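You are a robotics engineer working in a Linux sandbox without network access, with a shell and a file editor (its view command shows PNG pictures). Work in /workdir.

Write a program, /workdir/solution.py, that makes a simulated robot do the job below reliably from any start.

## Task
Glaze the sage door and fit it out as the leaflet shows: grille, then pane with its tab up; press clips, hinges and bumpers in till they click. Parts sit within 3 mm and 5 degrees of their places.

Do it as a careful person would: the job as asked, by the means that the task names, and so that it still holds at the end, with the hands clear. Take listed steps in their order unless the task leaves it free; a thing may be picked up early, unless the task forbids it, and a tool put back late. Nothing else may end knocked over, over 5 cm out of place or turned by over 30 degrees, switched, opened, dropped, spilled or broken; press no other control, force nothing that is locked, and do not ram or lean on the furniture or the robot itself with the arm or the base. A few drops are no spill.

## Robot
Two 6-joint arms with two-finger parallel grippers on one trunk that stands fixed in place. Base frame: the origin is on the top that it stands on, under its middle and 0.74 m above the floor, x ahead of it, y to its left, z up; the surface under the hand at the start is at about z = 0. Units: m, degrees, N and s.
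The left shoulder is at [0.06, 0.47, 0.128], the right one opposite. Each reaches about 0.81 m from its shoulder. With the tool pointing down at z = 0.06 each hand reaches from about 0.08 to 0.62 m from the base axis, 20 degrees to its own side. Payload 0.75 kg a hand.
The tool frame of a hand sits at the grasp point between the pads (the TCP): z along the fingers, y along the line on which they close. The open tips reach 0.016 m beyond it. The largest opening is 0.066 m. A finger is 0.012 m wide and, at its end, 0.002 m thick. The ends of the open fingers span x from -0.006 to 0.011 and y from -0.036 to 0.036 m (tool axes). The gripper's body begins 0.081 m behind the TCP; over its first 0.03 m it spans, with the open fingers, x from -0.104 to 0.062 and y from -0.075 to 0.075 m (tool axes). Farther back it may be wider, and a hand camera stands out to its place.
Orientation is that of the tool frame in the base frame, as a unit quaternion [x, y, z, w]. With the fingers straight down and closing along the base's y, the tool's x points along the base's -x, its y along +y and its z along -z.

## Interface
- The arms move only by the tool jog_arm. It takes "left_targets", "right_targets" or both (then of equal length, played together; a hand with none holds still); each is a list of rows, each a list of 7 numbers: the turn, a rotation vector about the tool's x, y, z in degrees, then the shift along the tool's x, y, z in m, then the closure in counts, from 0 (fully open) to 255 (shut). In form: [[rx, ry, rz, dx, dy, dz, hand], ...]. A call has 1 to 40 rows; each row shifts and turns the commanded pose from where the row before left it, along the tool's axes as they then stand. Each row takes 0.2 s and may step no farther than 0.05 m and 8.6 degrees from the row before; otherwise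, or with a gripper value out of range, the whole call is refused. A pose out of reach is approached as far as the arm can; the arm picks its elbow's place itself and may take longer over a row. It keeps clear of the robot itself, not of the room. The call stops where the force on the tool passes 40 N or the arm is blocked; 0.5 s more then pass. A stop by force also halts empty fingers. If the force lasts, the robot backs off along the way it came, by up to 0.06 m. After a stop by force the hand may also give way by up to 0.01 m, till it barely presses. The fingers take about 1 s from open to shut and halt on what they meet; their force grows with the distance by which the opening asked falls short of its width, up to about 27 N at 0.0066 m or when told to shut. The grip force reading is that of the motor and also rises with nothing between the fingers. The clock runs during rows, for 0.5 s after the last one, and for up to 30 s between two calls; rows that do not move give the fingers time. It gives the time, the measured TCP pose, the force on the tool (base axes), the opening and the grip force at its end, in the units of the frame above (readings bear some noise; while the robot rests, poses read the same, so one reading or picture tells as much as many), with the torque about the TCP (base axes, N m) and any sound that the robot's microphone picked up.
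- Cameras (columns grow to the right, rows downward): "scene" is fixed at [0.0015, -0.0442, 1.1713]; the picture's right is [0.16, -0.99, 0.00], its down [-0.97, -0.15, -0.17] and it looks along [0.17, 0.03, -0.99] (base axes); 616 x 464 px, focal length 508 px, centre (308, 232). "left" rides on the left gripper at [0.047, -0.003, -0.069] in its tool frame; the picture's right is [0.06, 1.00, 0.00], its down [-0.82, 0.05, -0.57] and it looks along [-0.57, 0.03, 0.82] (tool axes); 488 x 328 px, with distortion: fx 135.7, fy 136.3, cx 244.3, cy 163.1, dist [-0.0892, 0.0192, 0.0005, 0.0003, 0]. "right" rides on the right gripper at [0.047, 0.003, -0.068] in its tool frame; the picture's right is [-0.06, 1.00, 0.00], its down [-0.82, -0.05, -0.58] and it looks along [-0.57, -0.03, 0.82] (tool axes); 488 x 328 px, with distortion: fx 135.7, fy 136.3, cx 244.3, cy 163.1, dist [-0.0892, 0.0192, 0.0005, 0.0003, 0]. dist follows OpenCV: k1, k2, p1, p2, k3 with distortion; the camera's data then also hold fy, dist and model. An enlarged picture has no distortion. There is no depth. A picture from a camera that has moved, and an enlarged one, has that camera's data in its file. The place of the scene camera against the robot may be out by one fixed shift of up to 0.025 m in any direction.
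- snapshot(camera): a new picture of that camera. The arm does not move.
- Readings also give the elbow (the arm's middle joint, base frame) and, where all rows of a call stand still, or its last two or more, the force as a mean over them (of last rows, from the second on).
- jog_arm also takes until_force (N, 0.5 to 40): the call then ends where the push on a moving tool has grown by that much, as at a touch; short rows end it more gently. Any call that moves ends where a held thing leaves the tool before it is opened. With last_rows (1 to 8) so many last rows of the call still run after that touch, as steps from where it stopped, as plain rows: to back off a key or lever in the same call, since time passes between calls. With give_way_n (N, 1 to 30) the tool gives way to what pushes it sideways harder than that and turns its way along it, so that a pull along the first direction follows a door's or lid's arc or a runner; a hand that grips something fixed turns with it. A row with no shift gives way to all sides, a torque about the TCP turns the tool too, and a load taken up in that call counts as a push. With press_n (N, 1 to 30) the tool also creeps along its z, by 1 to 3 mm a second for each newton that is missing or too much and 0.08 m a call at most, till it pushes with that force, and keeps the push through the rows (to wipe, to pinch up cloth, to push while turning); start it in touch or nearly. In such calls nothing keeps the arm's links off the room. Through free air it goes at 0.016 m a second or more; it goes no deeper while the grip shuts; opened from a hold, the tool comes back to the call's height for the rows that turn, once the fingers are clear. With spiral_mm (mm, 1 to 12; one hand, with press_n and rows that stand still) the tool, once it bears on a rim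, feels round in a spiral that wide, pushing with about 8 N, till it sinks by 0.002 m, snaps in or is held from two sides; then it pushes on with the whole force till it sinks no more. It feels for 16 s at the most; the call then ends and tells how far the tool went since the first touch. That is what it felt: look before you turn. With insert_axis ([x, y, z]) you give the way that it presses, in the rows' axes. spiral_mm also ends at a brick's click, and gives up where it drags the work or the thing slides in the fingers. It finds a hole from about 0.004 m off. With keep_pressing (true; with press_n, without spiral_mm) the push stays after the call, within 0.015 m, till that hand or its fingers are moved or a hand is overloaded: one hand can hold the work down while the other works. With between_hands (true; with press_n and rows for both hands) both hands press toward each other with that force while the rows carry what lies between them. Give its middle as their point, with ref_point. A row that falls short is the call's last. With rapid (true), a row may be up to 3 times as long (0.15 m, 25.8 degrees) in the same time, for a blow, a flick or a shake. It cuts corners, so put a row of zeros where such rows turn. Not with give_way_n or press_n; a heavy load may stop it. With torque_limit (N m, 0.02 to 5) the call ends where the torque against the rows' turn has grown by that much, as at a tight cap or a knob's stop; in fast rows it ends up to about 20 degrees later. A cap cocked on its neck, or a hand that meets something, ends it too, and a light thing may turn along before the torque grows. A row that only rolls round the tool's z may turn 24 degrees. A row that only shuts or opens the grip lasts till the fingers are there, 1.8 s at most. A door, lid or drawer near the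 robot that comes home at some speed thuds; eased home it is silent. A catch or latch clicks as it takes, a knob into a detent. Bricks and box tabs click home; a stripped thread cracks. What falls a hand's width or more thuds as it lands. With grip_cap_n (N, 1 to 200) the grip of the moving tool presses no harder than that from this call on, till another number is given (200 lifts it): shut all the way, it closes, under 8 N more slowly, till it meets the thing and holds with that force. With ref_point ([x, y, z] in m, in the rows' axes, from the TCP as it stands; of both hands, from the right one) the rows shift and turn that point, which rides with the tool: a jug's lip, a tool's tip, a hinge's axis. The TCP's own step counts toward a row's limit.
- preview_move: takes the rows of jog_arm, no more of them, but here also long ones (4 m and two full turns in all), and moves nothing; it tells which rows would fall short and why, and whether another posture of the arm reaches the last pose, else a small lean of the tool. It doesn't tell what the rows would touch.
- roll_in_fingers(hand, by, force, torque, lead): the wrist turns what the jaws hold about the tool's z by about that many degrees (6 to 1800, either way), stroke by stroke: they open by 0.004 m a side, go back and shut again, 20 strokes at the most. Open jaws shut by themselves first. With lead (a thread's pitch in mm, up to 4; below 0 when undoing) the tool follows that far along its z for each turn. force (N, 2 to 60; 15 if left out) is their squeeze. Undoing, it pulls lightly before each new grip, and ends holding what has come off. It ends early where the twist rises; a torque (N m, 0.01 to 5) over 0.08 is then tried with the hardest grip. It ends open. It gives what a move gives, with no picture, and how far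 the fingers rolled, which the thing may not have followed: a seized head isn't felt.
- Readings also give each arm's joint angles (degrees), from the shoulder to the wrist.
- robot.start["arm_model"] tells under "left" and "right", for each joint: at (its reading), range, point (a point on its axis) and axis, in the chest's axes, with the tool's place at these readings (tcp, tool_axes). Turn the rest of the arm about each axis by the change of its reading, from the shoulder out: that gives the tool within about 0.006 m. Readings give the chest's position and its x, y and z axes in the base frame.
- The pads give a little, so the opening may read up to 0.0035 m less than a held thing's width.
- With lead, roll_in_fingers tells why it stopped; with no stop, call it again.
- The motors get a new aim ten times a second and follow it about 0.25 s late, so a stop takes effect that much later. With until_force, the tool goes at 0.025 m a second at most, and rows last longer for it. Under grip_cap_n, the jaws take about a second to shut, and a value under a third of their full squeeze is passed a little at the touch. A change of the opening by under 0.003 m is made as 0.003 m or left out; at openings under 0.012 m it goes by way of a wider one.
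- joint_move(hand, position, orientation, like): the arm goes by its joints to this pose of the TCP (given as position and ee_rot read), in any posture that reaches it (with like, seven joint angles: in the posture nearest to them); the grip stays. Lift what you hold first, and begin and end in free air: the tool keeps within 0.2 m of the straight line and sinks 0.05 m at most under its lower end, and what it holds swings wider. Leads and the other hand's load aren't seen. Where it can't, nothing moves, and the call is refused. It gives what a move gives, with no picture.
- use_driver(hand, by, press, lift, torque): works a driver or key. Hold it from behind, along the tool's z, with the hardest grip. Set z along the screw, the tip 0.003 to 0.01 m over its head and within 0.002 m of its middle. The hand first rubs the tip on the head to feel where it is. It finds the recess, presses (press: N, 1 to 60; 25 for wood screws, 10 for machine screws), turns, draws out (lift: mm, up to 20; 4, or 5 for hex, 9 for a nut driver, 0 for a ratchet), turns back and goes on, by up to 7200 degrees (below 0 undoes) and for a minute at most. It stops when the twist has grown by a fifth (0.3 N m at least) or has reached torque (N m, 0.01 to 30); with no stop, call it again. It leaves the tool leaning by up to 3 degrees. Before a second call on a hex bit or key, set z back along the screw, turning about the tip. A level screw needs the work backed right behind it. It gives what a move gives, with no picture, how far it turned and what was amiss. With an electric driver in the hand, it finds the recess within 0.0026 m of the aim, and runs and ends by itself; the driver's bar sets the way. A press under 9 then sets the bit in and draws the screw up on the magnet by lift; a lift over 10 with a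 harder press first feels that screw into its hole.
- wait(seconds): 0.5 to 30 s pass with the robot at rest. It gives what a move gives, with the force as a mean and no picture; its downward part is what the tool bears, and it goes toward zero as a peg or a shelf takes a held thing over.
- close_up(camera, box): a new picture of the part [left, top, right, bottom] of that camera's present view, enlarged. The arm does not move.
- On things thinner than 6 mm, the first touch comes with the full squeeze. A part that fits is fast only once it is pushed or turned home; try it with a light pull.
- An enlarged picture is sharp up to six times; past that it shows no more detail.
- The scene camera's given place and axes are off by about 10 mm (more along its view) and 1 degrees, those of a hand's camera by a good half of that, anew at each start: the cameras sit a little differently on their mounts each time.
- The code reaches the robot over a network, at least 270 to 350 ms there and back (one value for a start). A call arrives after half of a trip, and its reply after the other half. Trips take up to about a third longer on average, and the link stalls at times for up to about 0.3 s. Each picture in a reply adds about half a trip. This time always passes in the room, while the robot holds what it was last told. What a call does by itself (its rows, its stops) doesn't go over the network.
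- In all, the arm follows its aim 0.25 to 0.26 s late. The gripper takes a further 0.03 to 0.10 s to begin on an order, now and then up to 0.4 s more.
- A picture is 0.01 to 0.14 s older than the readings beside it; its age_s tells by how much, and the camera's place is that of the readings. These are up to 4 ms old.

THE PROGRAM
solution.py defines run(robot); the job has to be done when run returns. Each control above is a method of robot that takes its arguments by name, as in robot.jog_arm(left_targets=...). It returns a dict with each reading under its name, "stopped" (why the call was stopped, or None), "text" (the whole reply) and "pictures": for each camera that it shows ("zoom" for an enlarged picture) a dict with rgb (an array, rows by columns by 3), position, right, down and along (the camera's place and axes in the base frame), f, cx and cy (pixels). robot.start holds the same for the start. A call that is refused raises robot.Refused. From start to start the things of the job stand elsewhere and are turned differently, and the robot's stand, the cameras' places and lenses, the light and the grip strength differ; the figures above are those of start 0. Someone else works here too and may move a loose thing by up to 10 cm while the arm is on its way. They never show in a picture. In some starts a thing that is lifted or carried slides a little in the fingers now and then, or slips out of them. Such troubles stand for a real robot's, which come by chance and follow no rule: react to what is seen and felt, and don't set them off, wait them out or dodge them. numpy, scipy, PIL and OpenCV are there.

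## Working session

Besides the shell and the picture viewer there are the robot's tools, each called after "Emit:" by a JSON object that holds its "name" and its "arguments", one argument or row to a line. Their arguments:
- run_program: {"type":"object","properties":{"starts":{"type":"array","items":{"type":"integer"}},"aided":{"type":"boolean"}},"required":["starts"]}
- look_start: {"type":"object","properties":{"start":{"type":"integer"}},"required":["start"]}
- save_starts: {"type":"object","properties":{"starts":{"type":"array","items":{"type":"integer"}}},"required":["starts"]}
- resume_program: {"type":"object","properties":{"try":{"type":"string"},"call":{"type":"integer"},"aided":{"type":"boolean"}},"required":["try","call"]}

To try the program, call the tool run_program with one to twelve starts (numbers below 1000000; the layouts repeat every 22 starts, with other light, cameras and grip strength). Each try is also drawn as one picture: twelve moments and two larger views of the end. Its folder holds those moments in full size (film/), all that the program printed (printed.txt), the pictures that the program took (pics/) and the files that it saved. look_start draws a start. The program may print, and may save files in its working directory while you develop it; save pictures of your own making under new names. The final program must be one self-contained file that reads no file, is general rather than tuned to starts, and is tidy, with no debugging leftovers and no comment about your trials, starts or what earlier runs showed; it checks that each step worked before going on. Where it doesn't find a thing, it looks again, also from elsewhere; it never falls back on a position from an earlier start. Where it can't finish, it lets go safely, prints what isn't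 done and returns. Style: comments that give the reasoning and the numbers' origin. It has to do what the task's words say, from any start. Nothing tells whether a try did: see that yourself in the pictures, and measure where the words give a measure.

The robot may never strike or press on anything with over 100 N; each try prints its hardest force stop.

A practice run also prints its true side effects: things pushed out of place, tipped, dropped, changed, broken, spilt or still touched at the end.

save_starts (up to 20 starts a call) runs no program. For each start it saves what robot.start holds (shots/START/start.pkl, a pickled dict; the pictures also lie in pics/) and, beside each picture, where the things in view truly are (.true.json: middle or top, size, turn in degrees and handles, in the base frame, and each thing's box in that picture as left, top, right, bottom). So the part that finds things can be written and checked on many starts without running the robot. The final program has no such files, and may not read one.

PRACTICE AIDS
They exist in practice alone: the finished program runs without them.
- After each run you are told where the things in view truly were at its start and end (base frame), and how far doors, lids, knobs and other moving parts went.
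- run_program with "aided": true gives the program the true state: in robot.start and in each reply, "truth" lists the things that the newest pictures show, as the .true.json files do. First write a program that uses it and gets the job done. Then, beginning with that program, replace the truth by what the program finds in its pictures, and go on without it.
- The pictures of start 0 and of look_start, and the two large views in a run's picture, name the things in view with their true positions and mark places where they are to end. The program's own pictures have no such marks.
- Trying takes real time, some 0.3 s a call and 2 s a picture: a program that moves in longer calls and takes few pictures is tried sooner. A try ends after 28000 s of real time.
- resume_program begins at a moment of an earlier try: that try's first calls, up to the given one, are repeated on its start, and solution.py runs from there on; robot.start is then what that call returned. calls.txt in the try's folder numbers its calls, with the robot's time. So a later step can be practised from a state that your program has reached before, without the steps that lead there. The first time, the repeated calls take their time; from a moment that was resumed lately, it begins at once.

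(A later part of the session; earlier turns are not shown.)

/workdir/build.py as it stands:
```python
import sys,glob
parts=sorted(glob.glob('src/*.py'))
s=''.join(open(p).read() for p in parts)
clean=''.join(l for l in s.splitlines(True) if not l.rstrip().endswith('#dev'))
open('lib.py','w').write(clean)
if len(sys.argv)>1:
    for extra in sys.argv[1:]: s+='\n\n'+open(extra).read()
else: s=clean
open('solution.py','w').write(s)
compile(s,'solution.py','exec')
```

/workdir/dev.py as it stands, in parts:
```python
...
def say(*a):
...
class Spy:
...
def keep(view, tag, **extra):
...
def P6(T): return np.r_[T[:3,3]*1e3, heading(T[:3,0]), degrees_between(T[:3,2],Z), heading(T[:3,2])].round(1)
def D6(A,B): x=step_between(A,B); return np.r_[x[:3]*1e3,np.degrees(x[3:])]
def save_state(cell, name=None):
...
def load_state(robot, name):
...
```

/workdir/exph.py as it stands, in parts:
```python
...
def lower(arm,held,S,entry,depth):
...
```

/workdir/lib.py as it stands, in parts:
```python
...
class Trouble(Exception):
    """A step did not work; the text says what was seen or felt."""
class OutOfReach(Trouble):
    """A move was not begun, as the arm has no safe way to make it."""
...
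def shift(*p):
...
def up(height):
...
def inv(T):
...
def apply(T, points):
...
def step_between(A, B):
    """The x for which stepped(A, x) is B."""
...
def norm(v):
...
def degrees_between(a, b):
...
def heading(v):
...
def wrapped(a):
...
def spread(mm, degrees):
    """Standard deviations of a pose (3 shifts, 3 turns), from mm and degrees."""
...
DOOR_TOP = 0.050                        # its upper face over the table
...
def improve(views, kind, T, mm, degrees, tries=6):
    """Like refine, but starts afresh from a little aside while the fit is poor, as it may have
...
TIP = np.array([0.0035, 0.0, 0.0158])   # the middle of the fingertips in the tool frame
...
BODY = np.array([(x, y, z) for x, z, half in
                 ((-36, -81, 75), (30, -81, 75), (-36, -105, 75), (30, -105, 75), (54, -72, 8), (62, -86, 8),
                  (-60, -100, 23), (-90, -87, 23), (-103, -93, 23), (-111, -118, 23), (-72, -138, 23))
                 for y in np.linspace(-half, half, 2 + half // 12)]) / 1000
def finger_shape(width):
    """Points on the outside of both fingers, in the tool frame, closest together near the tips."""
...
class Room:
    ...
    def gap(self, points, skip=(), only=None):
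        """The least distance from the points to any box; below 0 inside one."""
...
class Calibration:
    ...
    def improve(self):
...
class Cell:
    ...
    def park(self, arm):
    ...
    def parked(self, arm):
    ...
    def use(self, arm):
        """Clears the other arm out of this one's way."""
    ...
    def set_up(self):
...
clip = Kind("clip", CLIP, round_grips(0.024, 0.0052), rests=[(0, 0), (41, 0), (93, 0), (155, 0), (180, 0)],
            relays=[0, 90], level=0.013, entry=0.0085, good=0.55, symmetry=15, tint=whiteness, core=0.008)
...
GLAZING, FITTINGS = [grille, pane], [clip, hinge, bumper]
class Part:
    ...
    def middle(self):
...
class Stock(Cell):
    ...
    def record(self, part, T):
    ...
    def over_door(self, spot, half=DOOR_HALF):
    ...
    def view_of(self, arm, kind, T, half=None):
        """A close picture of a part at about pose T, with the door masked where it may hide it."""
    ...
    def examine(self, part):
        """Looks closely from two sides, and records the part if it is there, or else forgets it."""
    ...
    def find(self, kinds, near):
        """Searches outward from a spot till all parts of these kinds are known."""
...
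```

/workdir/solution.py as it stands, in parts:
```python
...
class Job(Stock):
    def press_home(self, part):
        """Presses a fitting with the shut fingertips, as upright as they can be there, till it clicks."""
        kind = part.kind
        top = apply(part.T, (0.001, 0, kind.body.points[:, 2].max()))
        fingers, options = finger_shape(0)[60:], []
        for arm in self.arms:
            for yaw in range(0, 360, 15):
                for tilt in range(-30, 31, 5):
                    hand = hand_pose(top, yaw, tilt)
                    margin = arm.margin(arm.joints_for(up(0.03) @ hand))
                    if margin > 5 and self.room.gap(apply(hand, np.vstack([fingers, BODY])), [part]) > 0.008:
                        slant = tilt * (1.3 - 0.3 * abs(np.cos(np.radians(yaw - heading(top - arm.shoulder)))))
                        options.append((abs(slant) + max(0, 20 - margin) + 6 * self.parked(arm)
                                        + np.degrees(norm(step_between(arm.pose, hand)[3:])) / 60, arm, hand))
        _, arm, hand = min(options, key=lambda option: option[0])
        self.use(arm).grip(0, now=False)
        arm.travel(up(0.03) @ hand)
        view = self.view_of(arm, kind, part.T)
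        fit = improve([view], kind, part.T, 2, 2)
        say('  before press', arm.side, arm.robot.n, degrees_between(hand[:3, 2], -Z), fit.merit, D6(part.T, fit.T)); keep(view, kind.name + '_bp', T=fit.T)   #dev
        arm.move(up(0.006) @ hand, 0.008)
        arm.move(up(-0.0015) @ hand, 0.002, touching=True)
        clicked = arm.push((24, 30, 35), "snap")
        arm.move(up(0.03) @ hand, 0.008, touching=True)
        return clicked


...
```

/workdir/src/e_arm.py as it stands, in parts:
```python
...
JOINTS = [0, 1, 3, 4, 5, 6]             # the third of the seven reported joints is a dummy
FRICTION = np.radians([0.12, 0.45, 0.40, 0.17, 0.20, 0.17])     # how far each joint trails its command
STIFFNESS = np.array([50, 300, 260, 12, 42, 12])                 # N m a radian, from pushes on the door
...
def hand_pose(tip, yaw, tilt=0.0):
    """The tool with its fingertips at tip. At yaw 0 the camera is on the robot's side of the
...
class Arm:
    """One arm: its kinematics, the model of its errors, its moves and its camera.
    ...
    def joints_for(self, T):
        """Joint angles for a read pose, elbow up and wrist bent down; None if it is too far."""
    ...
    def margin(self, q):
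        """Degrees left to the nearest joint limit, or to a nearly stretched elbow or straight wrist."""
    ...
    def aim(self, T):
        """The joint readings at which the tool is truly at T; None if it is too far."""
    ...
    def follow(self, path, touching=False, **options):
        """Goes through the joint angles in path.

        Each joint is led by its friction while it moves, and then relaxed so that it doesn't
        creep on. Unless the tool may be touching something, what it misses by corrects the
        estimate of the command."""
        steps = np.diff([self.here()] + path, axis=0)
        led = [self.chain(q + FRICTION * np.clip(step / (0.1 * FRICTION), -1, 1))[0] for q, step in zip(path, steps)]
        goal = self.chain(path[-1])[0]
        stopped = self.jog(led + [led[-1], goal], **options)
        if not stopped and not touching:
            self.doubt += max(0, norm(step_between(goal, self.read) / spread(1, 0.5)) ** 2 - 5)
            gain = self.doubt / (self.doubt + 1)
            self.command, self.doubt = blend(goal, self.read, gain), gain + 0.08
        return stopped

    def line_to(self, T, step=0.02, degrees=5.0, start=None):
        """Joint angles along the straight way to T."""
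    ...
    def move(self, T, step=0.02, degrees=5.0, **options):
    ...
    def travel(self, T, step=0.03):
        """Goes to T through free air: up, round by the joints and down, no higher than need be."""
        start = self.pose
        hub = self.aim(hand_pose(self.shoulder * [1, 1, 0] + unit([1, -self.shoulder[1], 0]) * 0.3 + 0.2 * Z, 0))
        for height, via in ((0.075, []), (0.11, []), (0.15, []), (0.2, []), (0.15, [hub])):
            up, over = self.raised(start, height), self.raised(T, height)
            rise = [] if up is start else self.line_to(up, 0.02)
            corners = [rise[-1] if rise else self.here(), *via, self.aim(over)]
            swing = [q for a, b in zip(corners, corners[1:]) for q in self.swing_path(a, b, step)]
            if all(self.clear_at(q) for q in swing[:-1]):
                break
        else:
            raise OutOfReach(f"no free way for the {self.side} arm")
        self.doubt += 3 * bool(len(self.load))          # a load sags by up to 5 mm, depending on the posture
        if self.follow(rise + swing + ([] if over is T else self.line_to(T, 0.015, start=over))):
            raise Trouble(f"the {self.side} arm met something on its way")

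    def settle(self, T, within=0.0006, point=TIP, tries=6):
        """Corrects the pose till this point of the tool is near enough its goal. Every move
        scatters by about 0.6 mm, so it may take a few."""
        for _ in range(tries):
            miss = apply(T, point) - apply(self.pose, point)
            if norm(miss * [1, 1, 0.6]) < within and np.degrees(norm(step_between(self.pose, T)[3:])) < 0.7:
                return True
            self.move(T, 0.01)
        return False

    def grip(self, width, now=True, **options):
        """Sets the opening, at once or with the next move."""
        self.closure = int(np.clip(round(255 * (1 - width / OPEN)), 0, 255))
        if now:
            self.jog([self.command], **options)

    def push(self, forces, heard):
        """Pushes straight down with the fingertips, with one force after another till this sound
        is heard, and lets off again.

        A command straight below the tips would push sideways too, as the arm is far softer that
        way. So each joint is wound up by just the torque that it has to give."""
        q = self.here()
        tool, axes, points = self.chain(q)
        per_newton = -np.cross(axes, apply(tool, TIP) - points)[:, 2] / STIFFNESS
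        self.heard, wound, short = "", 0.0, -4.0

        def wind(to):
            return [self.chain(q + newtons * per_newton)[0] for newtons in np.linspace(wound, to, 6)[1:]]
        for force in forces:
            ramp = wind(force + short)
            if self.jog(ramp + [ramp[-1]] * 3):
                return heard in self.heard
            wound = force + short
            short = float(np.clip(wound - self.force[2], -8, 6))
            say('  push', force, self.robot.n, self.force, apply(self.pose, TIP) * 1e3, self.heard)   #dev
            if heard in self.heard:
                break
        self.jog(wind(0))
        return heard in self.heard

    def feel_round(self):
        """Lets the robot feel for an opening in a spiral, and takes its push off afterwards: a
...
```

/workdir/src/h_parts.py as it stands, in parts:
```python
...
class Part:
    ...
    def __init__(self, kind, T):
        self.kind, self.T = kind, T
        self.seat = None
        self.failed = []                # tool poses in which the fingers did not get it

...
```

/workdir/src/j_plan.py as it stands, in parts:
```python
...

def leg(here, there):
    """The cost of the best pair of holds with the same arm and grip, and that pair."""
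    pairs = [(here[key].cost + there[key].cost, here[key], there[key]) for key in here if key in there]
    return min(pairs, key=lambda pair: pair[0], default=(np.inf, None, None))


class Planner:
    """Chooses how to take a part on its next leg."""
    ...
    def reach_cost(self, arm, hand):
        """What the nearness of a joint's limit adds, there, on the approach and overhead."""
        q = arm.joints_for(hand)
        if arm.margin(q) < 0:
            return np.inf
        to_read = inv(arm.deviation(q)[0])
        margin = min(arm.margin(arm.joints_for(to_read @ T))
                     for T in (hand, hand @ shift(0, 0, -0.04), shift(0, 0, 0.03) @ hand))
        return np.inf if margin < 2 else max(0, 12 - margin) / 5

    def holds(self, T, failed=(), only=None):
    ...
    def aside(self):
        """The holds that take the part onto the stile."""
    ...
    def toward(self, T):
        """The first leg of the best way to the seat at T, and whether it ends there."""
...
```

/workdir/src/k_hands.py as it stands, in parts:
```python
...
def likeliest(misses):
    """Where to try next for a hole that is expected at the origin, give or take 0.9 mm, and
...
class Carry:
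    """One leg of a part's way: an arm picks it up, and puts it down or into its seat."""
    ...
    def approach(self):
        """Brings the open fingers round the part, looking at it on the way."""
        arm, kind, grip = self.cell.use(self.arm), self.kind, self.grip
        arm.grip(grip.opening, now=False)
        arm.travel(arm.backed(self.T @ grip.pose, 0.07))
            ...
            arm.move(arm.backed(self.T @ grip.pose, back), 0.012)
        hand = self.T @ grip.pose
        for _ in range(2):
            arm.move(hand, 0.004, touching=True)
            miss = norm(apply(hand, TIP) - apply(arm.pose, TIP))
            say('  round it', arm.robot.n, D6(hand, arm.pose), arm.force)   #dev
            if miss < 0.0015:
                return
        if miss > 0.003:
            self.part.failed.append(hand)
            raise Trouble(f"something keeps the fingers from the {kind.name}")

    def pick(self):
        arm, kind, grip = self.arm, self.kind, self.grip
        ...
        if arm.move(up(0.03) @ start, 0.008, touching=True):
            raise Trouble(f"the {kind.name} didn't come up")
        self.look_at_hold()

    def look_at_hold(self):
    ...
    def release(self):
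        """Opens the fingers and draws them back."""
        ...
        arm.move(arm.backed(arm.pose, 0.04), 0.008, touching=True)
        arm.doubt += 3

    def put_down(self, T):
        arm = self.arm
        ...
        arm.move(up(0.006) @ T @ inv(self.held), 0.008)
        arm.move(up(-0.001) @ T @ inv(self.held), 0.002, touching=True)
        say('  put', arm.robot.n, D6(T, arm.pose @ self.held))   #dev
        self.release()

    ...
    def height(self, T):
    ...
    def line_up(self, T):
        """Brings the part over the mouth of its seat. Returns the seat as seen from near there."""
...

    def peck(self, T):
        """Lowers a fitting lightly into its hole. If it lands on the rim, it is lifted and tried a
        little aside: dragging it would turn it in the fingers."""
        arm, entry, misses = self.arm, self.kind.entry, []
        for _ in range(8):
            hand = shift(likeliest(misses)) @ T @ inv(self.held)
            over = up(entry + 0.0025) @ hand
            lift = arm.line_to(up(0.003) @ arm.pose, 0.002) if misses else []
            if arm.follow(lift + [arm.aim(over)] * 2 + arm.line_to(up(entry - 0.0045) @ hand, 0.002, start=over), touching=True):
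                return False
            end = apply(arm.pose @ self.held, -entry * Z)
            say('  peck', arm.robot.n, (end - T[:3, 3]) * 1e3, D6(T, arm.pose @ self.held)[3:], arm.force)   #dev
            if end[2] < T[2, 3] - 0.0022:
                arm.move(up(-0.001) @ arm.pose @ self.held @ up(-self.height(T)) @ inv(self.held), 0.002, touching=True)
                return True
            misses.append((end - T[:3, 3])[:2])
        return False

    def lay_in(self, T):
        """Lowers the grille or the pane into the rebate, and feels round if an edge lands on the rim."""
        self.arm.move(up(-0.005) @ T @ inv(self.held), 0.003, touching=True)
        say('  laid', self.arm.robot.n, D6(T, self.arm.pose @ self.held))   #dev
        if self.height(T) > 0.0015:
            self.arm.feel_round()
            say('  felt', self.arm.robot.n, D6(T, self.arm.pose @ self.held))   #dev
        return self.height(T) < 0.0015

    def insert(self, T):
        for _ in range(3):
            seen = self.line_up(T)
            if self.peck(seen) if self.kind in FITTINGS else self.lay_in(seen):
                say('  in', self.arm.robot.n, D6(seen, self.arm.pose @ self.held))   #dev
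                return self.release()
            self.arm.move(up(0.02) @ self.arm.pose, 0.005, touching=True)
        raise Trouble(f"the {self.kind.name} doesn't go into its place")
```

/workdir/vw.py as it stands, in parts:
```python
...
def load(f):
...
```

```bash
cd /workdir
python3 - <<'EOF'
import re
p='src/e_arm.py'; s=open(p).read()
s=s.replace("FRICTION = np.radians([0.12, 0.45, 0.40, 0.17, 0.20, 0.17])","FRICTION = np.radians([0.12, 0.54, 0.45, 0.17, 0.20, 0.17])")
s=s.replace("self.doubt += max(0, norm(step_between(goal, self.read) / spread(1, 0.5)) ** 2 - 5)","self.doubt += max(0, norm(step_between(goal, self.read) / spread(2.5, 1)) ** 2 - 4)")
s=s.replace("""        self.doubt += 3 * bool(len(self.load))          # a load sags by up to 5 mm, depending on the posture
""","""        self.doubt += 0.3               # how far the arm sags depends on its posture
""")
a=s.index("    def settle("); b=s.index("    def grip(")
s=s[:a]+'''    def lower(self, T, step=0.002):
        """Goes down to T, where it may meet something; returns how far above T it ends.

        Friction can leave the tool some millimetres high, so the command goes on by up to 3 mm
        at a time, till the tool is there or no longer follows."""
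        more, last = 0.0, np.inf
        for _ in range(5):
            stopped = self.move(up(-more) @ T, step, touching=True)
            high = apply(self.pose, TIP)[2] - apply(T, TIP)[2]
            say('    lower', self.robot.n, more * 1e3, high * 1e3, self.force)   #dev
            if stopped or high < 0.001 or high > last - 0.0008:
                break
            more, last = more + np.clip(high, 0.002, 0.003), high
        return high

'''+s[b:]
open(p,'w').write(s)

p='src/j_plan.py'; s=open(p).read()
s=s.replace('''        """What the nearness of a joint's limit adds, there, on the approach and overhead."""''','''        """What the nearness of a joint's limit adds, there, on the approach and overhead."""''')
s=s.replace("""        return np.inf if margin < 2 else max(0, 12 - margin) / 5
""","""        return np.inf if margin < 2 else max(0, 12 - margin) / 5 + stretch_cost(arm.joints_for(to_read @ hand))
""")
s=s.replace('''def leg(here, there):''','''def stretch_cost(q):
    """With the elbow bent by less than 50 degrees, friction leaves the tool's height ever less sure."""
    return (max(0, 50 - np.degrees(q[2])) / 15) ** 2


def leg(here, there):''')
open(p,'w').write(s)

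p='src/k_hands.py'; s=open(p).read()
a=s.index("        hand = self.T @ grip.pose\n        for _ in range(2):"); b=s.index("    def pick(")
s=s[:a]+'''        hand = self.T @ grip.pose
        arm.move(up(0.003) @ hand, 0.004, touching=True)
        arm.lower(hand)
        say('  round it', arm.robot.n, D6(hand, arm.pose), arm.force)   #dev
        if norm(apply(hand, TIP) - apply(arm.pose, TIP)) > 0.003:
            self.part.failed.append(hand)
            raise Trouble(f"something keeps the fingers from the {kind.name}")

'''+s[b:]
s=s.replace("""            raise Trouble(f"the {kind.name} didn't come up")
""","""            raise Trouble(f"the {kind.name} didn't come up")
        arm.doubt += 3 * (kind in GLAZING)              # their weight takes the arm down by some 5 mm
""")
s=s.replace("""        arm.doubt += 3

""","""        arm.doubt += 3 * (self.kind in GLAZING)

""")
s=s.replace("""        arm.move(up(-0.001) @ T @ inv(self.held), 0.002, touching=True)
        say('  put'""","""        arm.lower(up(-0.001) @ T @ inv(self.held))
        say('  put'""")
a=s.index("    def peck("); b=s.index("    def insert(")
s=s[:a]+'''    def peck(self, T):
        """Lowers a fitting lightly into its hole. If it lands on the rim, it is lifted and tried a
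        little aside: dragging it would turn it in the fingers."""
        arm, entry, misses = self.arm, self.kind.entry, []
        for attempt in range(10):
            hand = shift(likeliest(misses)) @ T @ inv(self.held)
            if attempt:
                arm.follow(arm.line_to(up(0.005) @ arm.pose, 0.003) + [arm.aim(up(entry + 0.004) @ hand)] * 2, touching=True)
            arm.lower(up(entry - 0.0035) @ hand)
            end = apply(arm.pose @ self.held, -entry * Z) - T[:3, 3]
            say('  peck', arm.robot.n, end * 1e3, D6(T, arm.pose @ self.held)[3:], arm.force, arm.heard)   #dev
            if end[2] < -0.002:
                arm.lower(up(-self.height(T)) @ arm.pose)
                return True
            if end[2] < 0.0015:
                misses.append(end[:2])
        return False

    def lay_in(self, T):
        """Lowers the grille or the pane into the rebate, and feels round if an edge lands on the rim."""
        self.arm.lower(up(-0.002) @ T @ inv(self.held), 0.003)
        say('  laid', self.arm.robot.n, D6(T, self.arm.pose @ self.held))   #dev
        if self.height(T) > 0.0015:
            self.arm.feel_round()
            say('  felt', self.arm.robot.n, D6(T, self.arm.pose @ self.held))   #dev
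        return self.height(T) < 0.0015

'''+s[b:]
s+='''
    def break_off(self):
        """Takes a part that is still held back to where it came from, and gets the hand clear."""
        arm = self.arm
        if self.held is not None:
            arm.move(up(0.01) @ arm.pose, 0.005, touching=True)
            if arm.width > self.grip.width - 0.004:
                hand = self.T @ inv(self.held)
                arm.travel(up(0.02) @ hand)
                arm.lower(hand, 0.003)
        self.release()
'''
open(p,'w').write(s)
EOF
cat > src/l_job.py <<'EOF'


# ---------------------------------------------------------------- the job

class Job(Stock):

    def carry(self, part, start, end, into_seat):
        """Takes a part along one leg. Returns whether that went as planned."""
        carry = Carry(self, part, start)
        say('LEG', part.kind.name, start.arm.side, start.arm.robot.n, 'costs', start.cost, end.cost, P6(start.T), 'tilts', [round(degrees_between((h.T @ h.grip.pose)[:3, 2], -Z)) for h in (start, end)], 'w', start.grip.width, 'to', P6(end.T), into_seat)   #dev
        try:
            carry.pick()
            (carry.insert if into_seat else carry.put_down)(end.T)
            return True
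        except Trouble as trouble:
            print(f"Trying again, as {trouble}.")
            say('TROUBLE', start.arm.robot.n, trouble)   #dev
            carry.break_off()
            return False

    def look_for(self, part):
        """Finds out where a part is now."""
        spot = part.middle
        if not self.examine(part):
            self.find([part.kind], spot)

    def clear_opening(self):
        """Moves fittings that lie inside the frame onto it, or the grille would shut them in."""
        for _ in range(8):
            inside = [part for part in self.parts if part.kind in FITTINGS and self.over_door(part.middle) and part.middle[2] < DOOR_TOP]
            if not inside:
                return
            cost, start, end = Planner(self, inside[0]).aside()
            if cost == np.inf:
                break
            self.carry(inside[0], start, end, False)
            self.look_for(inside[0])
        raise Trouble("a fitting can't be taken out of the door's opening")

    def sits(self, part, T):
        """Whether a part, as last seen, lies in the seat at T, or stands in it ready to be pressed."""
        x, kind = step_between(T, part.T), part.kind
        facing = abs(wrapped(np.radians(heading((inv(T) @ part.T)[:3, 0])) * 360 / kind.symmetry)) * kind.symmetry / 360
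        say('  sits?', kind.name, D6(T, part.T), np.degrees(facing))   #dev
        return (norm(x[:2]) < 0.0025 and part.T[2, 3] - T[2, 3] < (0.0018 if kind in GLAZING else kind.entry - 0.001)
                and degrees_between(part.T[:3, 2], Z) < 10 and (kind.round or facing < np.radians(3)))

    def pressing_pose(self, top, part):
        """An arm and its pose with the shut fingertips on this spot, as upright as they can be there."""
        fingers, options = finger_shape(0)[60:], []
        for arm in self.arms:
            for yaw in range(0, 360, 15):
                for tilt in range(-30, 31, 5):
                    hand = hand_pose(top, yaw, tilt)
                    q = arm.joints_for(up(0.03) @ hand)
                    if arm.margin(q) > 5 and self.room.gap(apply(hand, np.vstack([fingers, BODY])), [part]) > 0.008:
                        slant = tilt * (1.3 - 0.3 * abs(np.cos(np.radians(yaw - heading(top - arm.shoulder)))))
                        options.append((abs(slant) + max(0, 20 - arm.margin(q)) + 4 * stretch_cost(q) + 6 * self.parked(arm)
                                        + np.degrees(norm(step_between(arm.pose, hand)[3:])) / 60, arm, hand))
        if not options:
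            raise OutOfReach(f"no arm can press on the {part.kind.name}")
        return min(options, key=lambda option: option[0])[1:]

    def press_home(self, part, T):
        """Presses a fitting that stands in the seat at T till it clicks."""
        kind = part.kind
        top = (0.001, 0, kind.body.points[:, 2].max())
        arm, hand = self.pressing_pose(apply(T, top), part)
        self.use(arm).grip(0, now=False)
        arm.travel(up(0.035) @ hand)
        view = self.view_of(arm, kind, part.T)
        fit = improve([view], kind, part.T, 2, 2)
        say('  before press', arm.side, arm.robot.n, degrees_between(hand[:3, 2], -Z), fit.merit, D6(part.T, fit.T)); keep(view, kind.name + '_bp', T=fit.T)   #dev
        if fit.merit < 0.6 * kind.good:
            return False
        hand = shift(apply(part.T, top) - apply(T, top)) @ hand
        arm.move(up(0.006) @ hand, 0.008)
        arm.heard = ""
        arm.lower(up(-0.002) @ hand)
        clicked = arm.push((24, 30, 35), "snap")
        arm.move(up(0.03) @ hand, 0.008, touching=True)
        return clicked

    def fill(self, seat):
        """Gets a part into this seat, and fast in it."""
        kind, T = seat.kind, self.door @ seat.T
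        for _ in range(12):
            free = [part for part in self.parts if part.kind is kind and not part.seat]
            part = next((part for part in free if self.sits(part, T)), None)
            if part is None:
                plans = [(*Planner(self, part).toward(T), part) for part in free]
                cost, start, end, last, part = min(plans, key=lambda plan: plan[0])
                if cost == np.inf:
                    raise Trouble(f"there is no way to take a {kind.name} to its place")
                if self.carry(part, start, end, last) and last and kind in FITTINGS:
                    continue            # it is looked at before it is pressed
            elif kind in GLAZING or self.press_home(part, T):
                seat.part, part.seat = part, seat
                return self.record(part, T)
            self.look_for(part)
        raise Trouble(f"a {kind.name} doesn't go home")

    def work(self):
        if not self.calibration.sightings:   #dev
            self.set_up()   #dev
            save_state(self)   #dev
        if not self.calibration.sightings:
            self.set_up()
        self.find(GLAZING, np.array([0.35, 0.42, 0.01]))
        self.find(FITTINGS, np.array([0.3, -0.25, 0.01]))
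        save_state(self)   #dev
        self.clear_opening()
        for seat in self.seats:
            if not seat.part:
                say('SEAT', seat.kind.name, seat.T[:2, 3] * 1e3); save_state(self)   #dev
                self.fill(seat)


def run(robot):
    job = Job(robot)
    try:
        job.work()
    except (Trouble, robot.Refused) as trouble:
        print(f"Stopped, as {trouble}.")
    for arm in job.arms:
        job.park(arm)
    left = [seat.kind.name for seat in job.seats if not seat.part]
    print("Not in place: " + ", ".join(left) if left else "All parts are in place.")
EOF
cat > expr.py <<'EOF'
RESUME = None
def run(robot):
    robot = Spy(robot); t0 = time.process_time()
    job = load_state(robot, RESUME) if RESUME else Job(robot)
    try:
        job.work()
    except Exception:
        say(traceback.format_exc()); print(traceback.format_exc()[-300:])
    try:
        for arm in job.arms: job.park(arm)
    except Exception:
        say(traceback.format_exc())
    left = [seat.kind.name for seat in job.seats if not seat.part]
    print("Not in place: " + ", ".join(left) if left else "All parts are in place.", robot.n, 'calls', round(time.process_time() - t0), 's cpu')
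EOF
cat > mk.sh <<'EOF'
#!/bin/sh
# mk.sh [state.pkl]: development build, optionally resuming from a saved state
cd /workdir
if [ -n "$1" ]; then sed "s#^RESUME = None#RESUME = '/workdir/$1'#" expr.py > tmp/expr_.py; else cp expr.py tmp/expr_.py; fi
python3 build.py dev.py tmp/expr_.py
EOF
chmod +x mk.sh
sed -i 's/self.heard, wound, short = "", 0.0, -4.0/wound, short = 0.0, -4.0/' src/e_arm.py
./mk.sh runs/026_start22/state215.pkl; grep -n "def push" -A22 src/e_arm.py
```

```text
270:    def push(self, forces, heard):
271-        """Pushes straight down with the fingertips, with one force after another till this sound
272-        is heard, and lets off again.
273-
274-        A command straight below the tips would push sideways too, as the arm is far softer that
275-        way. So each joint is wound up by just the torque that it has to give."""
276-        q = self.here()
277-        tool, axes, points = self.chain(q)
278-        per_newton = -np.cross(axes, apply(tool, TIP) - points)[:, 2] / STIFFNESS
279-        wound, short = 0.0, -4.0
280-
281-        def wind(to):
282-            return [self.chain(q + newtons * per_newton)[0] for newtons in np.linspace(wound, to, 6)[1:]]
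283-        for force in forces:
284-            ramp = wind(force + short)
285-            if self.jog(ramp + [ramp[-1]] * 3):
286-                return heard in self.heard
287-            wound = force + short
288-            short = float(np.clip(wound - self.force[2], -8, 6))
289-            say('  push', force, self.robot.n, self.force, apply(self.pose, TIP) * 1e3, self.heard)   #dev
290-            if heard in self.heard:
291-                break
292-        self.jog(wind(0))
```

```bash
cd /workdir && python3 - <<'EOF'
p='src/h_parts.py'; s=open(p).read()
s=s.replace("""        self.seat = None
        self.failed""","""        self.seat, self.clicked = None, False
        self.failed""")
open(p,'w').write(s)
p='src/k_hands.py'; s=open(p).read()
s=s.replace("""            seen = self.line_up(T)
""","""            seen, self.arm.heard = self.line_up(T), ""
""")
s=s.replace("""                return self.release()
            self.arm.move(up(0.02)""","""                self.part.clicked = "snap" in self.arm.heard
                return self.release()
            self.arm.move(up(0.02)""")
open(p,'w').write(s)
p='src/l_job.py'; s=open(p).read()
s=s.replace("elif kind in GLAZING or self.press_home(part, T):","elif kind in GLAZING or part.clicked or self.press_home(part, T):")
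open(p,'w').write(s)
EOF
./mk.sh runs/026_start22/state215.pkl; python3 -c "
import pickle;S=pickle.load(open('runs/026_start22/state215.pkl','rb'));print([(k,(T[:3,3]*1e3).round().tolist(),i) for k,T,i in S['parts']])"
```

```text
[('pane', [335.0, -7.0, 49.0], 1), ('grille', [335.0, -7.0, 45.0], 0), ('clip', [414.0, -8.0, 50.0], 2), ('bumper', [253.0, -236.0, 14.0], None), ('clip', [335.0, 117.0, 50.0], 3), ('hinge', [274.0, -432.0, 25.0], None), ('clip', [274.0, -512.0, 7.0], None), ('hinge', [98.0, -252.0, 16.0], None), ('clip', [143.0, -339.0, 8.0], None), ('bumper', [178.0, -80.0, 5.0], None)]
```

Emit:
{"name": "resume_program", "arguments": {
  "try": "026_start22",
  "call": 215
}}

```text
start 22: the program ran to its end; ended at 1033 s after 242 calls; force stops 0; side effects: none; picture: runs/029_start22/film.png
truly, at the start (base frame, m): glazing grille middle [0.427, 0.325, 0.025], turned -13.0 degrees; acrylic pane middle [0.468, 0.496, 0.036], turned -13.0 degrees; glazing clip middle [0.406, -0.212, 0.009], turned -149.0 degrees; glazing clip middle [0.358, -0.326, 0.018], turned 125.0 degrees; glazing clip middle [0.144, -0.337, 0.009], turned -29.0 degrees; glazing clip middle [0.276, -0.511, 0.009], turned -132.0 degrees; press-in hinge middle [0.118, -0.236, 0.014], turned -55.0 degrees; press-in hinge middle [0.293, -0.413, 0.023], turned -46.0 degrees; stem bumper middle [0.178, -0.077, 0.006], turned 175.0 degrees; stem bumper middle [0.254, -0.235, 0.015], turned 174.0 degrees; sage door middle [0.335, -0.005, 0.04], turned -90.0 degrees; fittings board middle [0.321, -0.334, 0.014], turned -90.0 degrees; leaflet middle [0.635, -0.132, 0.133], turned -83.0 degrees
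truly, at the end (base frame, m): glazing grille middle [0.335, -0.006, 0.041], turned 90.0 degrees; acrylic pane middle [0.334, -0.006, 0.06], turned -90.0 degrees; glazing clip middle [0.334, 0.119, 0.05], turned -149.0 degrees; glazing clip middle [0.414, -0.006, 0.05], turned -66.0 degrees; glazing clip middle [0.255, -0.006, 0.05], turned -87.0 degrees; glazing clip middle [0.334, -0.13, 0.05], turned -116.0 degrees; press-in hinge middle [0.455, 0.094, 0.057], turned -90.0 degrees; press-in hinge middle [0.455, -0.106, 0.057], turned -90.0 degrees; stem bumper middle [0.231, 0.142, 0.051], turned 37.0 degrees; glazing rest middle [0.448, 0.41, 0.011], turned -103.0 degrees; fittings board middle [0.321, -0.334, 0.014], turned -90.0 degrees
Trying again, as something keeps the fingers from the hinge.
, in run
    job.work()
    ~~~~~~~~^^
  File "solution.py", line 1823, in work
    self.fill(seat)
    ~~~~~~~~~^^^^^^
  File "solution.py", line 1801, in fill
    raise Trouble(f"there is no way to take a {kind.name} to its place")
<run_path>.Trouble: there is no way to take a bumper to its place

Not in place: bumper 457 calls 63 s cpu
```

```bash
cd /workdir && cut -c1-170 runs/029_start22/log.txt | sed 's/  */ /g' | head -220
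```

```text
saved state215.pkl
SEAT clip [ 0. -124.5]
saved state215.pkl
 sits? clip [ -59.09 -380.79 -42.56 0.88 -1.72 -0.35] 0.366
 sits? clip [-190.53 -207.81 -42.24 1.22 -0.73 -0.51] 0.515
LEG clip right 215 costs 0.063 0.063 [ 274. -512.5 7.4 -15. 0. 0. ] tilts [10, 10] w 0.024 to [ 334.5 -131.8 50. 0. 0. 0. ] True
 approach 218 0.886 [ 0.29 -0.14 0. -0.5 -0.96 -0. ]
 approach 220 0.888 [-0. 0.25 0.21 -0.47 -1.77 -0. ]
 lower 223 0.000 0.026 [ 1.5 -0.6 0.2]
 round it 223 [ 0.03 0.56 -0.02 -0.01 0.04 -0.13] [ 1.5 -0.6 0.2]
 gripped 224 22.100 [-0.04 0.13 -0.05 0.09 0.02 0.1 ]
 in hand 226 0.740 0.907 [ 0.37 0.15 -0.26 -0.05 -2.71 -0. ] w 22.100
 unturned 0.605 0.636 [ 0.34 0.13 -0.52 0. 0. 0. ]
 in hand 228 0.648 0.860 [-0.02 -0.1 0.19 -0.28 -2.68 0.06] w 22.100
 unturned 0.554 0.674 [-0.05 -0.09 -0.07 -0. 0. 0. ]
 door 230 0.860 117 [-0.75 -0.39 0.57]
 hole 1.000 12 [-0.87 -1.09 0.57]
 lined up 232 [ 0.68 -0.21 10.47 -0.19 0.01 -0.1 ]
 lower 233 0.000 2.125 [2. 1.4 0.4]
 lower 234 2.125 1.748 [-1.2 -1.7 0.8]
 peck 234 [ 0.89 0.49 -1.75] [ 0.27 -0.1 0.02] [-1.2 -1.7 0.8] 
 lower 236 0.000 2.625 [ 0.6 0.8 -1.2]
 lower 237 2.625 0.041 [-1.5 -1.4 -0.1]
 peck 237 [-0.24 -0.24 -3.46] [ 0.26 -0.1 -0.19] [-1.5 -1.4 -0.1] 
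 lower 238 0.000 2.434 [ 0.8 -0.8 0.5]
 lower 239 2.434 0.950 [ 1.3 2.2 -0.4]
 in 239 [ 0.49 0.05 0.95 0.4 -0.2 -0.05]
 sits? clip [-0.37 -1.05 1.52 0.23 0.16 0.08] 0.085
 before press right 243 0.000 0.817 [-0.09 0.17 -0.71 -0.43 -2.86 -0.17]
 lower 245 0.000 2.476 [-1.1 -1. -0.7]
 lower 246 2.476 2.067 [ 0.1 -0.7 4.4]
 push 24 247 [ 0.4 2.67 14.24] [ 335.48 -132.84 59.55] 
 push 30 248 [ 1.62 5.22 29.01] [ 335.36 -133.02 58.73] snap
SEAT clip [-79.5 0. ]
saved state250.pkl
 sits? clip [-111.03 -332.31 -42.24 1.22 -0.73 -0.51] 0.515
LEG clip right 250 costs 0.694 0.562 [ 143.2 -339.1 7.8 60. 0. 0. ] tilts [30, 30] w 0.024 to [255.4 -7. 50. 0. 0. 0. ] True
 approach 252 0.854 [ 0.08 0.19 0.43 -1.09 0.84 0.26]
 approach 254 0.905 [-0.24 -0.22 0.01 -0.7 0.25 -0. ]
 lower 257 0.000 -0.573 [ 0.3 -1.2 0. ]
 round it 257 [-0.87 -0.41 0.08 0.06 -0.35 -0.09] [ 0.3 -1.2 0. ]
 gripped 258 22.100 [-0.36 -0.38 -0.08 0.03 -0.06 -0.04]
 in hand 260 0.683 0.800 [ 0.33 -0. -0.21 -0.83 -3.37 -0.12] w 22.100
 unturned 0.626 0.686 [-0.08 0.08 -0.54 -0. 0. 0. ]
 in hand 262 0.649 0.892 [ 0.21 0.06 0.57 -0.13 -1.37 0.11] w 22.100
 unturned 0.644 0.882 [ 0.06 0.09 0.53 0. -0. -0. ]
 door 264 0.964 317 [-0.7 -1.13 -0.02]
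 hole 1.000 12 [-0.54 -1.09 -0.02]
 lined up 266 [-0.36 -0.51 12.07 -0.27 -0.04 0.07]
 lower 267 0.000 2.542 [ 2.1 3.7 -0.4]
 lower 268 2.542 -0.258 [-1.8 -2.2 -2.5]
 peck 268 [-0.12 -0.43 -3.75] [ 0.03 -0.26 -0.04] [-1.8 -2.2 -2.5] 
 lower 269 0.000 0.711 [4.2 5.8 0.4]
 in 269 [-0.3 -0.42 0.71 0.31 -0.27 -0.31]
 sits? clip [-0.83 -1.51 0.69 0.22 -0.45 -0.14] 0.140
 before press right 273 0.000 0.754 [ 0.67 0.07 0.25 -0.53 -2.21 -0.27]
 lower 275 0.000 3.266 [-2.6 -4.9 -0.8]
 lower 276 3.000 2.863 [-2.2 -3.2 4.7]
 push 24 277 [-0.29 3.26 15.21] [254.92 -8.5 58.85] snap
SEAT hinge [ 97.5 100. ]
saved state279.pkl
 sits? hinge [-156.82 -524.85 -24.92 -7.79 19.3 43.18] 43.637
 sits? hinge [-333.17 -345.09 -33.69 -6.06 20.55 34.96] 35.454
LEG hinge right 279 costs 0.066 0.076 [ 274.2 -432. 25.1 43.4 20.3 43.6] tilts [10, 11] w 0.016 to [ 386.3 -100.2 65.3 134.8 21. 134.8] False
 approach 281 0.649 [ 0.04 -0.09 -0.33 1.55 0.06 0.67]
 approach 283 0.726 [ 0.16 0.03 0.07 0.19 0.18 -0.05]
 lower 286 0.000 -0.638 [2.3 0.6 0.2]
 round it 286 [ 0.63 0.48 0.79 -0.37 0.03 0. ] [2.3 0.6 0.2]
 gripped 287 17.000 [ 0.87 0.69 0.74 -0.41 0.15 -0.04]
 in hand 289 0.734 0.734 [ 0.26 -0.13 -0.32 0.13 -0.59 0.08] w 17.000
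 in hand 291 0.614 0.614 [-0.37 0.13 0.47 -0.06 -0.18 -0.29] w 17.000
 lower 293 0.000 1.190 [1.4 1.8 4.5]
 lower 294 2.000 1.327 [-1. -1.7 1.4]
 put 294 [-1.44 -0.58 -0.19 -0.25 0.11 -0.33]
 examine hinge 298 0.733 [ 388.3 -100.8 65.3 135.3 20.4 134.4]
 examine hinge 300 0.732 [ 387.5 -100.6 65.4 135.2 20.5 133.4]
 examined hinge [(0.73, 0.73), (0.73, 0.74)] [ 387.9 -100.7 65.2 135.2 20.5 133.8]
 sits? hinge [ -44.21 -193.2 15.23 -23.89 10.46 133.56] 135.428
 sits? hinge [-333.17 -345.09 -33.69 -6.06 20.55 34.96] 35.454
LEG hinge left 300 costs 0.429 0.016 [ 387.9 -100.7 65.2 135.2 20.5 133.8] tilts [25, 5] w 0.016 to [432.8 92.4 50. -0.2 0. 0. ] True
 approach 303 0.694 [ 0.46 0.73 -0.91 -1.43 -4.51 -1.01]
 approach 305 0.701 [-0.33 -0.35 0.88 -0.21 3.25 -0.23]
 lower 308 0.000 4.799 [ 0.6 -2.6 0.9]
 lower 309 3.000 3.627 [ 1.3 -2.8 1.4]
 lower 310 6.000 -3.360 [-2.2 3.6 -1.1]
 round it 310 [-2.14 0.54 2.74 -0.14 0.17 0.21] [-2.2 3.6 -1.1]
TROUBLE 310 something keeps the fingers from the hinge
 examine hinge 315 0.749 [ 388. -100.6 65.2 135.3 20.3 133.6]
 examine hinge 317 0.716 [ 387.5 -100.6 65.3 135.3 20.6 133.7]
 examined hinge [(0.75, 0.71), (0.72, 0.71)] [ 387.8 -100.6 65.3 135.3 20.5 133.7]
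 sits? hinge [ -44.33 -193.12 15.26 -23.85 10.53 133.63] 135.505
 sits? hinge [-333.17 -345.09 -33.69 -6.06 20.55 34.96] 35.454
LEG hinge right 317 costs 0.508 0.422 [ 98.4 -251.6 16.3 35.3 21.1 33.9] tilts [26, 26] w 0.016 to [ 386.9 85.2 65.3 -135.2 21. -135.2] False
 approach 319 0.760 [-0.36 0.04 0.51 0.93 -1.26 0.49]
 approach 321 0.765 [ 0.27 -0.09 -0.96 -2.76 1.33 -0.9 ]
 lower 324 0.000 0.023 [0. 1.6 0.1]
 round it 324 [-0.23 0.2 -0.19 0.06 -0.23 -0.05] [0. 1.6 0.1]
 gripped 325 17.000 [-0.1 0.25 -0.24 0.14 -0.19 0.09]
 in hand 327 0.703 0.703 [ 0.01 -0.06 -0.24 0.73 -1.41 -0.4 ] w 17.000
 in hand 329 0.653 0.653 [-0.55 -0.3 -1. -0.52 3.71 0.04] w 17.000
 lower 331 0.000 0.979 [-1.3 -1.6 1.2]
 put 331 [-0.95 0.61 -0.38 -0.04 0.06 0.04]
 examine hinge 336 0.695 [ 388.4 84.8 64. -134.7 14.3 -143.5]
 examine hinge 338 0.726 [ 388.3 85. 64.8 -135. 22.8 -133.2]
 examined hinge [(0.7, 0.71), (0.73, 0.67)] [ 388.2 84.8 64.9 -134.8 17.7 -137.5]
 sits? hinge [ -44.33 -193.12 15.26 -23.85 10.53 133.63] 135.505
 sits? hinge [ -44.57 -7.73 14.92 21.12 7.7 -133.37] 134.557
LEG hinge left 338 costs 0.042 0.063 [ 388.2 84.8 64.9 -134.8 17.7 -137.5] tilts [8, 10] w 0.016 to [432.8 92.4 50. -0.2 0. 0. ] True
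 approach 340 0.704 [0.19 0.23 0.09 0.86 1.87 0.63]
 approach 342 0.747 [-0.27 0.28 0.27 -2.52 0.15 -0.88]
 lower 345 0.000 0.781 [-1.5 2.2 -0.3]
 round it 345 [-0.66 -0.71 -0.88 0.13 0.14 -0.12] [-1.5 2.2 -0.3]
 gripped 346 17.000 [-0.73 -0.22 -0.9 -0.04 -0.05 -0.13]
 in hand 348 0.629 0.629 [-0.07 0.04 0.49 0.13 -0.62 0.05] w 17.000
 in hand 350 0.742 0.742 [-0.75 0.32 -0.6 -0.75 3.69 -0.2 ] w 17.000
 door 352 0.977 212 [-0.75 -0.98 -0.06]
 hole 0.962 50 [-0.78 -1.02 -0.06]
 lined up 354 [-0.54 1.62 14.76 0.1 0.19 0.06]
 lower 355 0.000 5.371 [-0.2 0.9 -0.5]
 lower 356 3.000 3.176 [ 0.8 0.7 -1.3]
 lower 357 6.000 -1.136 [-2.4 3.2 -2.6]
 peck 357 [-0.03 0.35 -4.66] [-0.25 -0.37 -0.01] [-2.4 3.2 -2.6] 
 lower 358 0.000 3.048 [-1.3 1. -2.7]
 lower 359 3.000 2.152 [ 0.3 -1.7 0.3]
 lower 360 5.152 2.057 [-0.4 -0.3 5.5]
 in 360 [ 0.4 -0.51 2.02 -0.59 -0.84 -0.07]
 sits? hinge [ -44.33 -193.12 15.26 -23.85 10.53 133.63] 135.505
 sits? hinge [-0.38 -1.53 1.96 -0.6 -0.78 -0.11] 0.109
 before press left 364 0.000 0.732 [-0.08 0.57 -0.69 2.84 -0.76 0.94]
 lower 366 0.000 2.010 [ 0.1 -0.5 7.5]
 lower 367 2.010 1.904 [0.2 1.2 8.6]
 push 24 368 [-0.02 -0.2 20.39] [433.82 91.36 74.89] 
 push 30 369 [-2.72 2.04 25.84] [433.57 91.66 73.91] snap
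SEAT hinge [ 97.5 -100. ]
saved state371.pkl
 sits? hinge [-44.33 6.88 15.26 -23.85 10.53 133.63] 135.505
LEG hinge right 371 costs 2.686 1.266 [ 387.8 -100.6 65.3 135.3 20.5 133.7] tilts [25, 45] w 0.016 to [ 432.1 -107.6 50. -0.2 0. 0. ] True
 approach 374 0.609 [ 0.64 0.25 -0.19 -1.02 -0.04 0.24]
 approach 376 0.715 [-0.67 -0.26 0.26 0.14 0.32 0.09]
 lower 379 0.000 -0.851 [1. 0.7 0.8]
 round it 379 [ 1.2 -0.89 0.39 0.19 0.05 0.15] [1. 0.7 0.8]
 gripped 380 17.000 [ 0.74 -1.02 0.51 0.23 -0.11 0.03]
 in hand 382 0.666 0.666 [-0.09 -0.02 0.21 1.29 -0.15 -0.32] w 17.000
 in hand 384 0.652 0.652 [ 0.1 0.07 -0.34 0.06 0.11 0.26] w 17.000
 door 386 0.973 218 [-0.68 -0.71 -0.31]
 hole 0.941 64 [-0.7 -0.7 -0.31]
 lined up 388 [ 0.6 -0.08 12.48 0.01 -0.12 0.07]
 lower 389 0.000 3.636 [-0.3 -0.1 -0.6]
 lower 390 3.000 0.732 [ 2.2 -0.9 -3.3]
 peck 390 [-0.33 -0.52 -2.79] [ 0.23 -0.25 -0.05] [ 2.2 -0.9 -3.3] 
 lower 391 0.000 3.075 [ 3.2 2.1 -1.2]
 lower 392 3.000 2.194 [-0.9 -2.1 0.5]
 lower 393 5.194 2.119 [-1.5 -1.4 2.8]
 in 393 [ 0.11 0.42 2.06 0.71 -0.84 0.08]
 sits? hinge [-0.58 -0.28 1.75 0.7 -0.72 0.03] 0.029
 before press right 397 0.000 0.716 [ 0.94 -0.49 -1.71 -2.88 -2.26 -0.02]
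 lower 399 0.000 3.203 [-4.7 -2.9 -0.4]
 lower 400 3.000 2.027 [-3.3 -3.3 1.5]
 lower 401 5.027 1.947 [0.3 1. 8.4]
 push 24 402 [-0.47 1.11 17.05] [ 432.91 -107.91 74.64] 
 push 30 403 [ 0.61 2.82 28.9 ] [ 432.76 -107.92 73.6 ] snap
SEAT bumper [-103. 148.]
saved state405.pkl
 sits? bumper [ 21.87 -376.71 -35.86 82.86 61.8 -81.12] 1.271
 sits? bumper [ -53.58 -221.36 -44.55 -66.93 73.17 66.21] 4.601
LEG bumper right 405 costs 0.003 0.002 [ 253. -235.8 14.2 72.7 92. -107.3] tilts [2, 2] w 0.013 to [ 299. -83.9 55.6 -135.2 92. 44.8] False
 approach 407 0.683 [ 0.4 -0.09 0.46 -0.2 -0.15 1.87]
 approach 409 0.707 [-0.17 0.06 -0.17 0.17 -0.01 0.44]
 lower 412 0.000 0.172 [-0.7 -0.3 -0.8]
 round it 412 [ 0.28 0.1 -0.15 -0.03 0.18 -0.12] [-0.7 -0.3 -0.8]
 gripped 413 11.500 [ 0.23 0.53 -0.17 -0.13 0.12 0.14]
 in hand 415 0.743 0.615 [-0.26 -0.05 0.68 -0.16 1.15 -0. ] w 11.500
 unturned 0.697 0.519 [-0.18 -0.05 0.74 -0. 0. -0. ]
 in hand 417 0.701 0.538 [ 0.06 0.02 -0.45 -0.17 0.87 0. ] w 11.500
 unturned 0.674 0.481 [ 0.08 0.02 -0.43 -0. 0. -0. ]
 lower 419 0.000 -0.703 [-1.7 -1.9 -0.4]
 put 419 [ 1.72 0.51 -0.79 -0.06 0.15 -0.01]
 examine bumper 423 0.865 [ 297.6 -84.3 53.9 -138.8 91.9 45.9]
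 examine bumper 425 0.849 [297.3 -84.4 55.2 177.7 91.2 45.7]
 examined bumper [(np.float64(0.87), np.float64(0.84)), (np.float64(0.85), np.float64(0.83))] [ 297.4 -84.4 54.8 -167.7 91.5 45.9]
 sits? bumper [ 65.73 -225.18 4.85 -35.89 86.48 36.42] 2.531
 sits? bumper [ -53.58 -221.36 -44.55 -66.93 73.17 66.21] 4.601
LEG bumper left 425 costs 1.381 1.266 [297.4 -84.4 54.9 45.9 92. 45.9] tilts [47, 45] w 0.013 to [232.4 141. 50. 30. 0. 0. ] True
 approach 428 0.826 [-0.42 -0.38 -2.26 0.55 1.02 -0.79]
 approach 430 0.839 [ 0.02 0.09 0.67 -0.34 1.16 0.02]
 lower 433 0.000 0.124 [-0.4 0.2 1.4]
 round it 433 [ 0.81 0.79 -1.05 -0.08 0.02 -0.02] [-0.4 0.2 1.4]
 gripped 434 11.500 [ 0.74 0.45 -1.42 0.09 0.24 -0.05]
 in hand 436 0.704 0.889 [ 0.9 0.1 0.34 -0.08 -0.08 0. ] w 11.500
 unturned 0.667 0.815 [ 0.9 0.11 0.38 -0. -0. 0. ]
 in hand 438 0.713 0.821 [-0.34 0.2 -3.01 -0.43 -7.43 0.01] w 11.500
 door 440 0.963 182 [-0.8 -0.68 -0.38]
 hole 1.000 9 [-0.77 -0.76 -0.38]
 lined up 442 [-0.51 0.45 10.03 0.13 0.15 -0. ]
 lower 443 0.000 0.109 [0. 0.7 0.5]
 peck 443 [-0.08 -0.33 -3.39] [0.15 0.04 0.1 ] [0. 0.7 0.5] 
 lower 444 0.000 2.263 [-1.5 1.1 3.8]
 lower 445 2.263 2.201 [-2. 4.3 6.8]
 in 445 [-0.46 -0.74 2.19 -0.27 0.42 0.09]
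 sits? bumper [-0.79 -1.62 1.81 -0.62 0.35 30.26] 0.261
 before press left 449 0.000 0.839 [ 0.91 0.42 -1.65 0.41 -0.61 -0.07]
 lower 451 0.000 1.484 [-1. 1.6 6. ]
 lower 452 2.000 1.286 [-1.7 3.8 10.4]
 push 24 453 [ 0.37 -1.34 17. ] [232.39 140.42 59.04] snap
SEAT bumper [-103. -148.]
saved state455.pkl
 sits? bumper [-53.58 74.64 -44.55 -66.93 73.17 66.21] 4.601
Traceback (most recent call last):
 File "solution.py", line 1896, in run
 job.work()
 ~~~~~~~~^^
 File "solution.py", line 1823, in work
 self.fill(seat)
 ~~~~~~~~~^^^^^^
 File "solution.py", line 1801, in fill
 raise Trouble(f"there is no way to take a {kind.name} to its place")
<run_path>.Trouble: there is no way to take a bumper to its place
```

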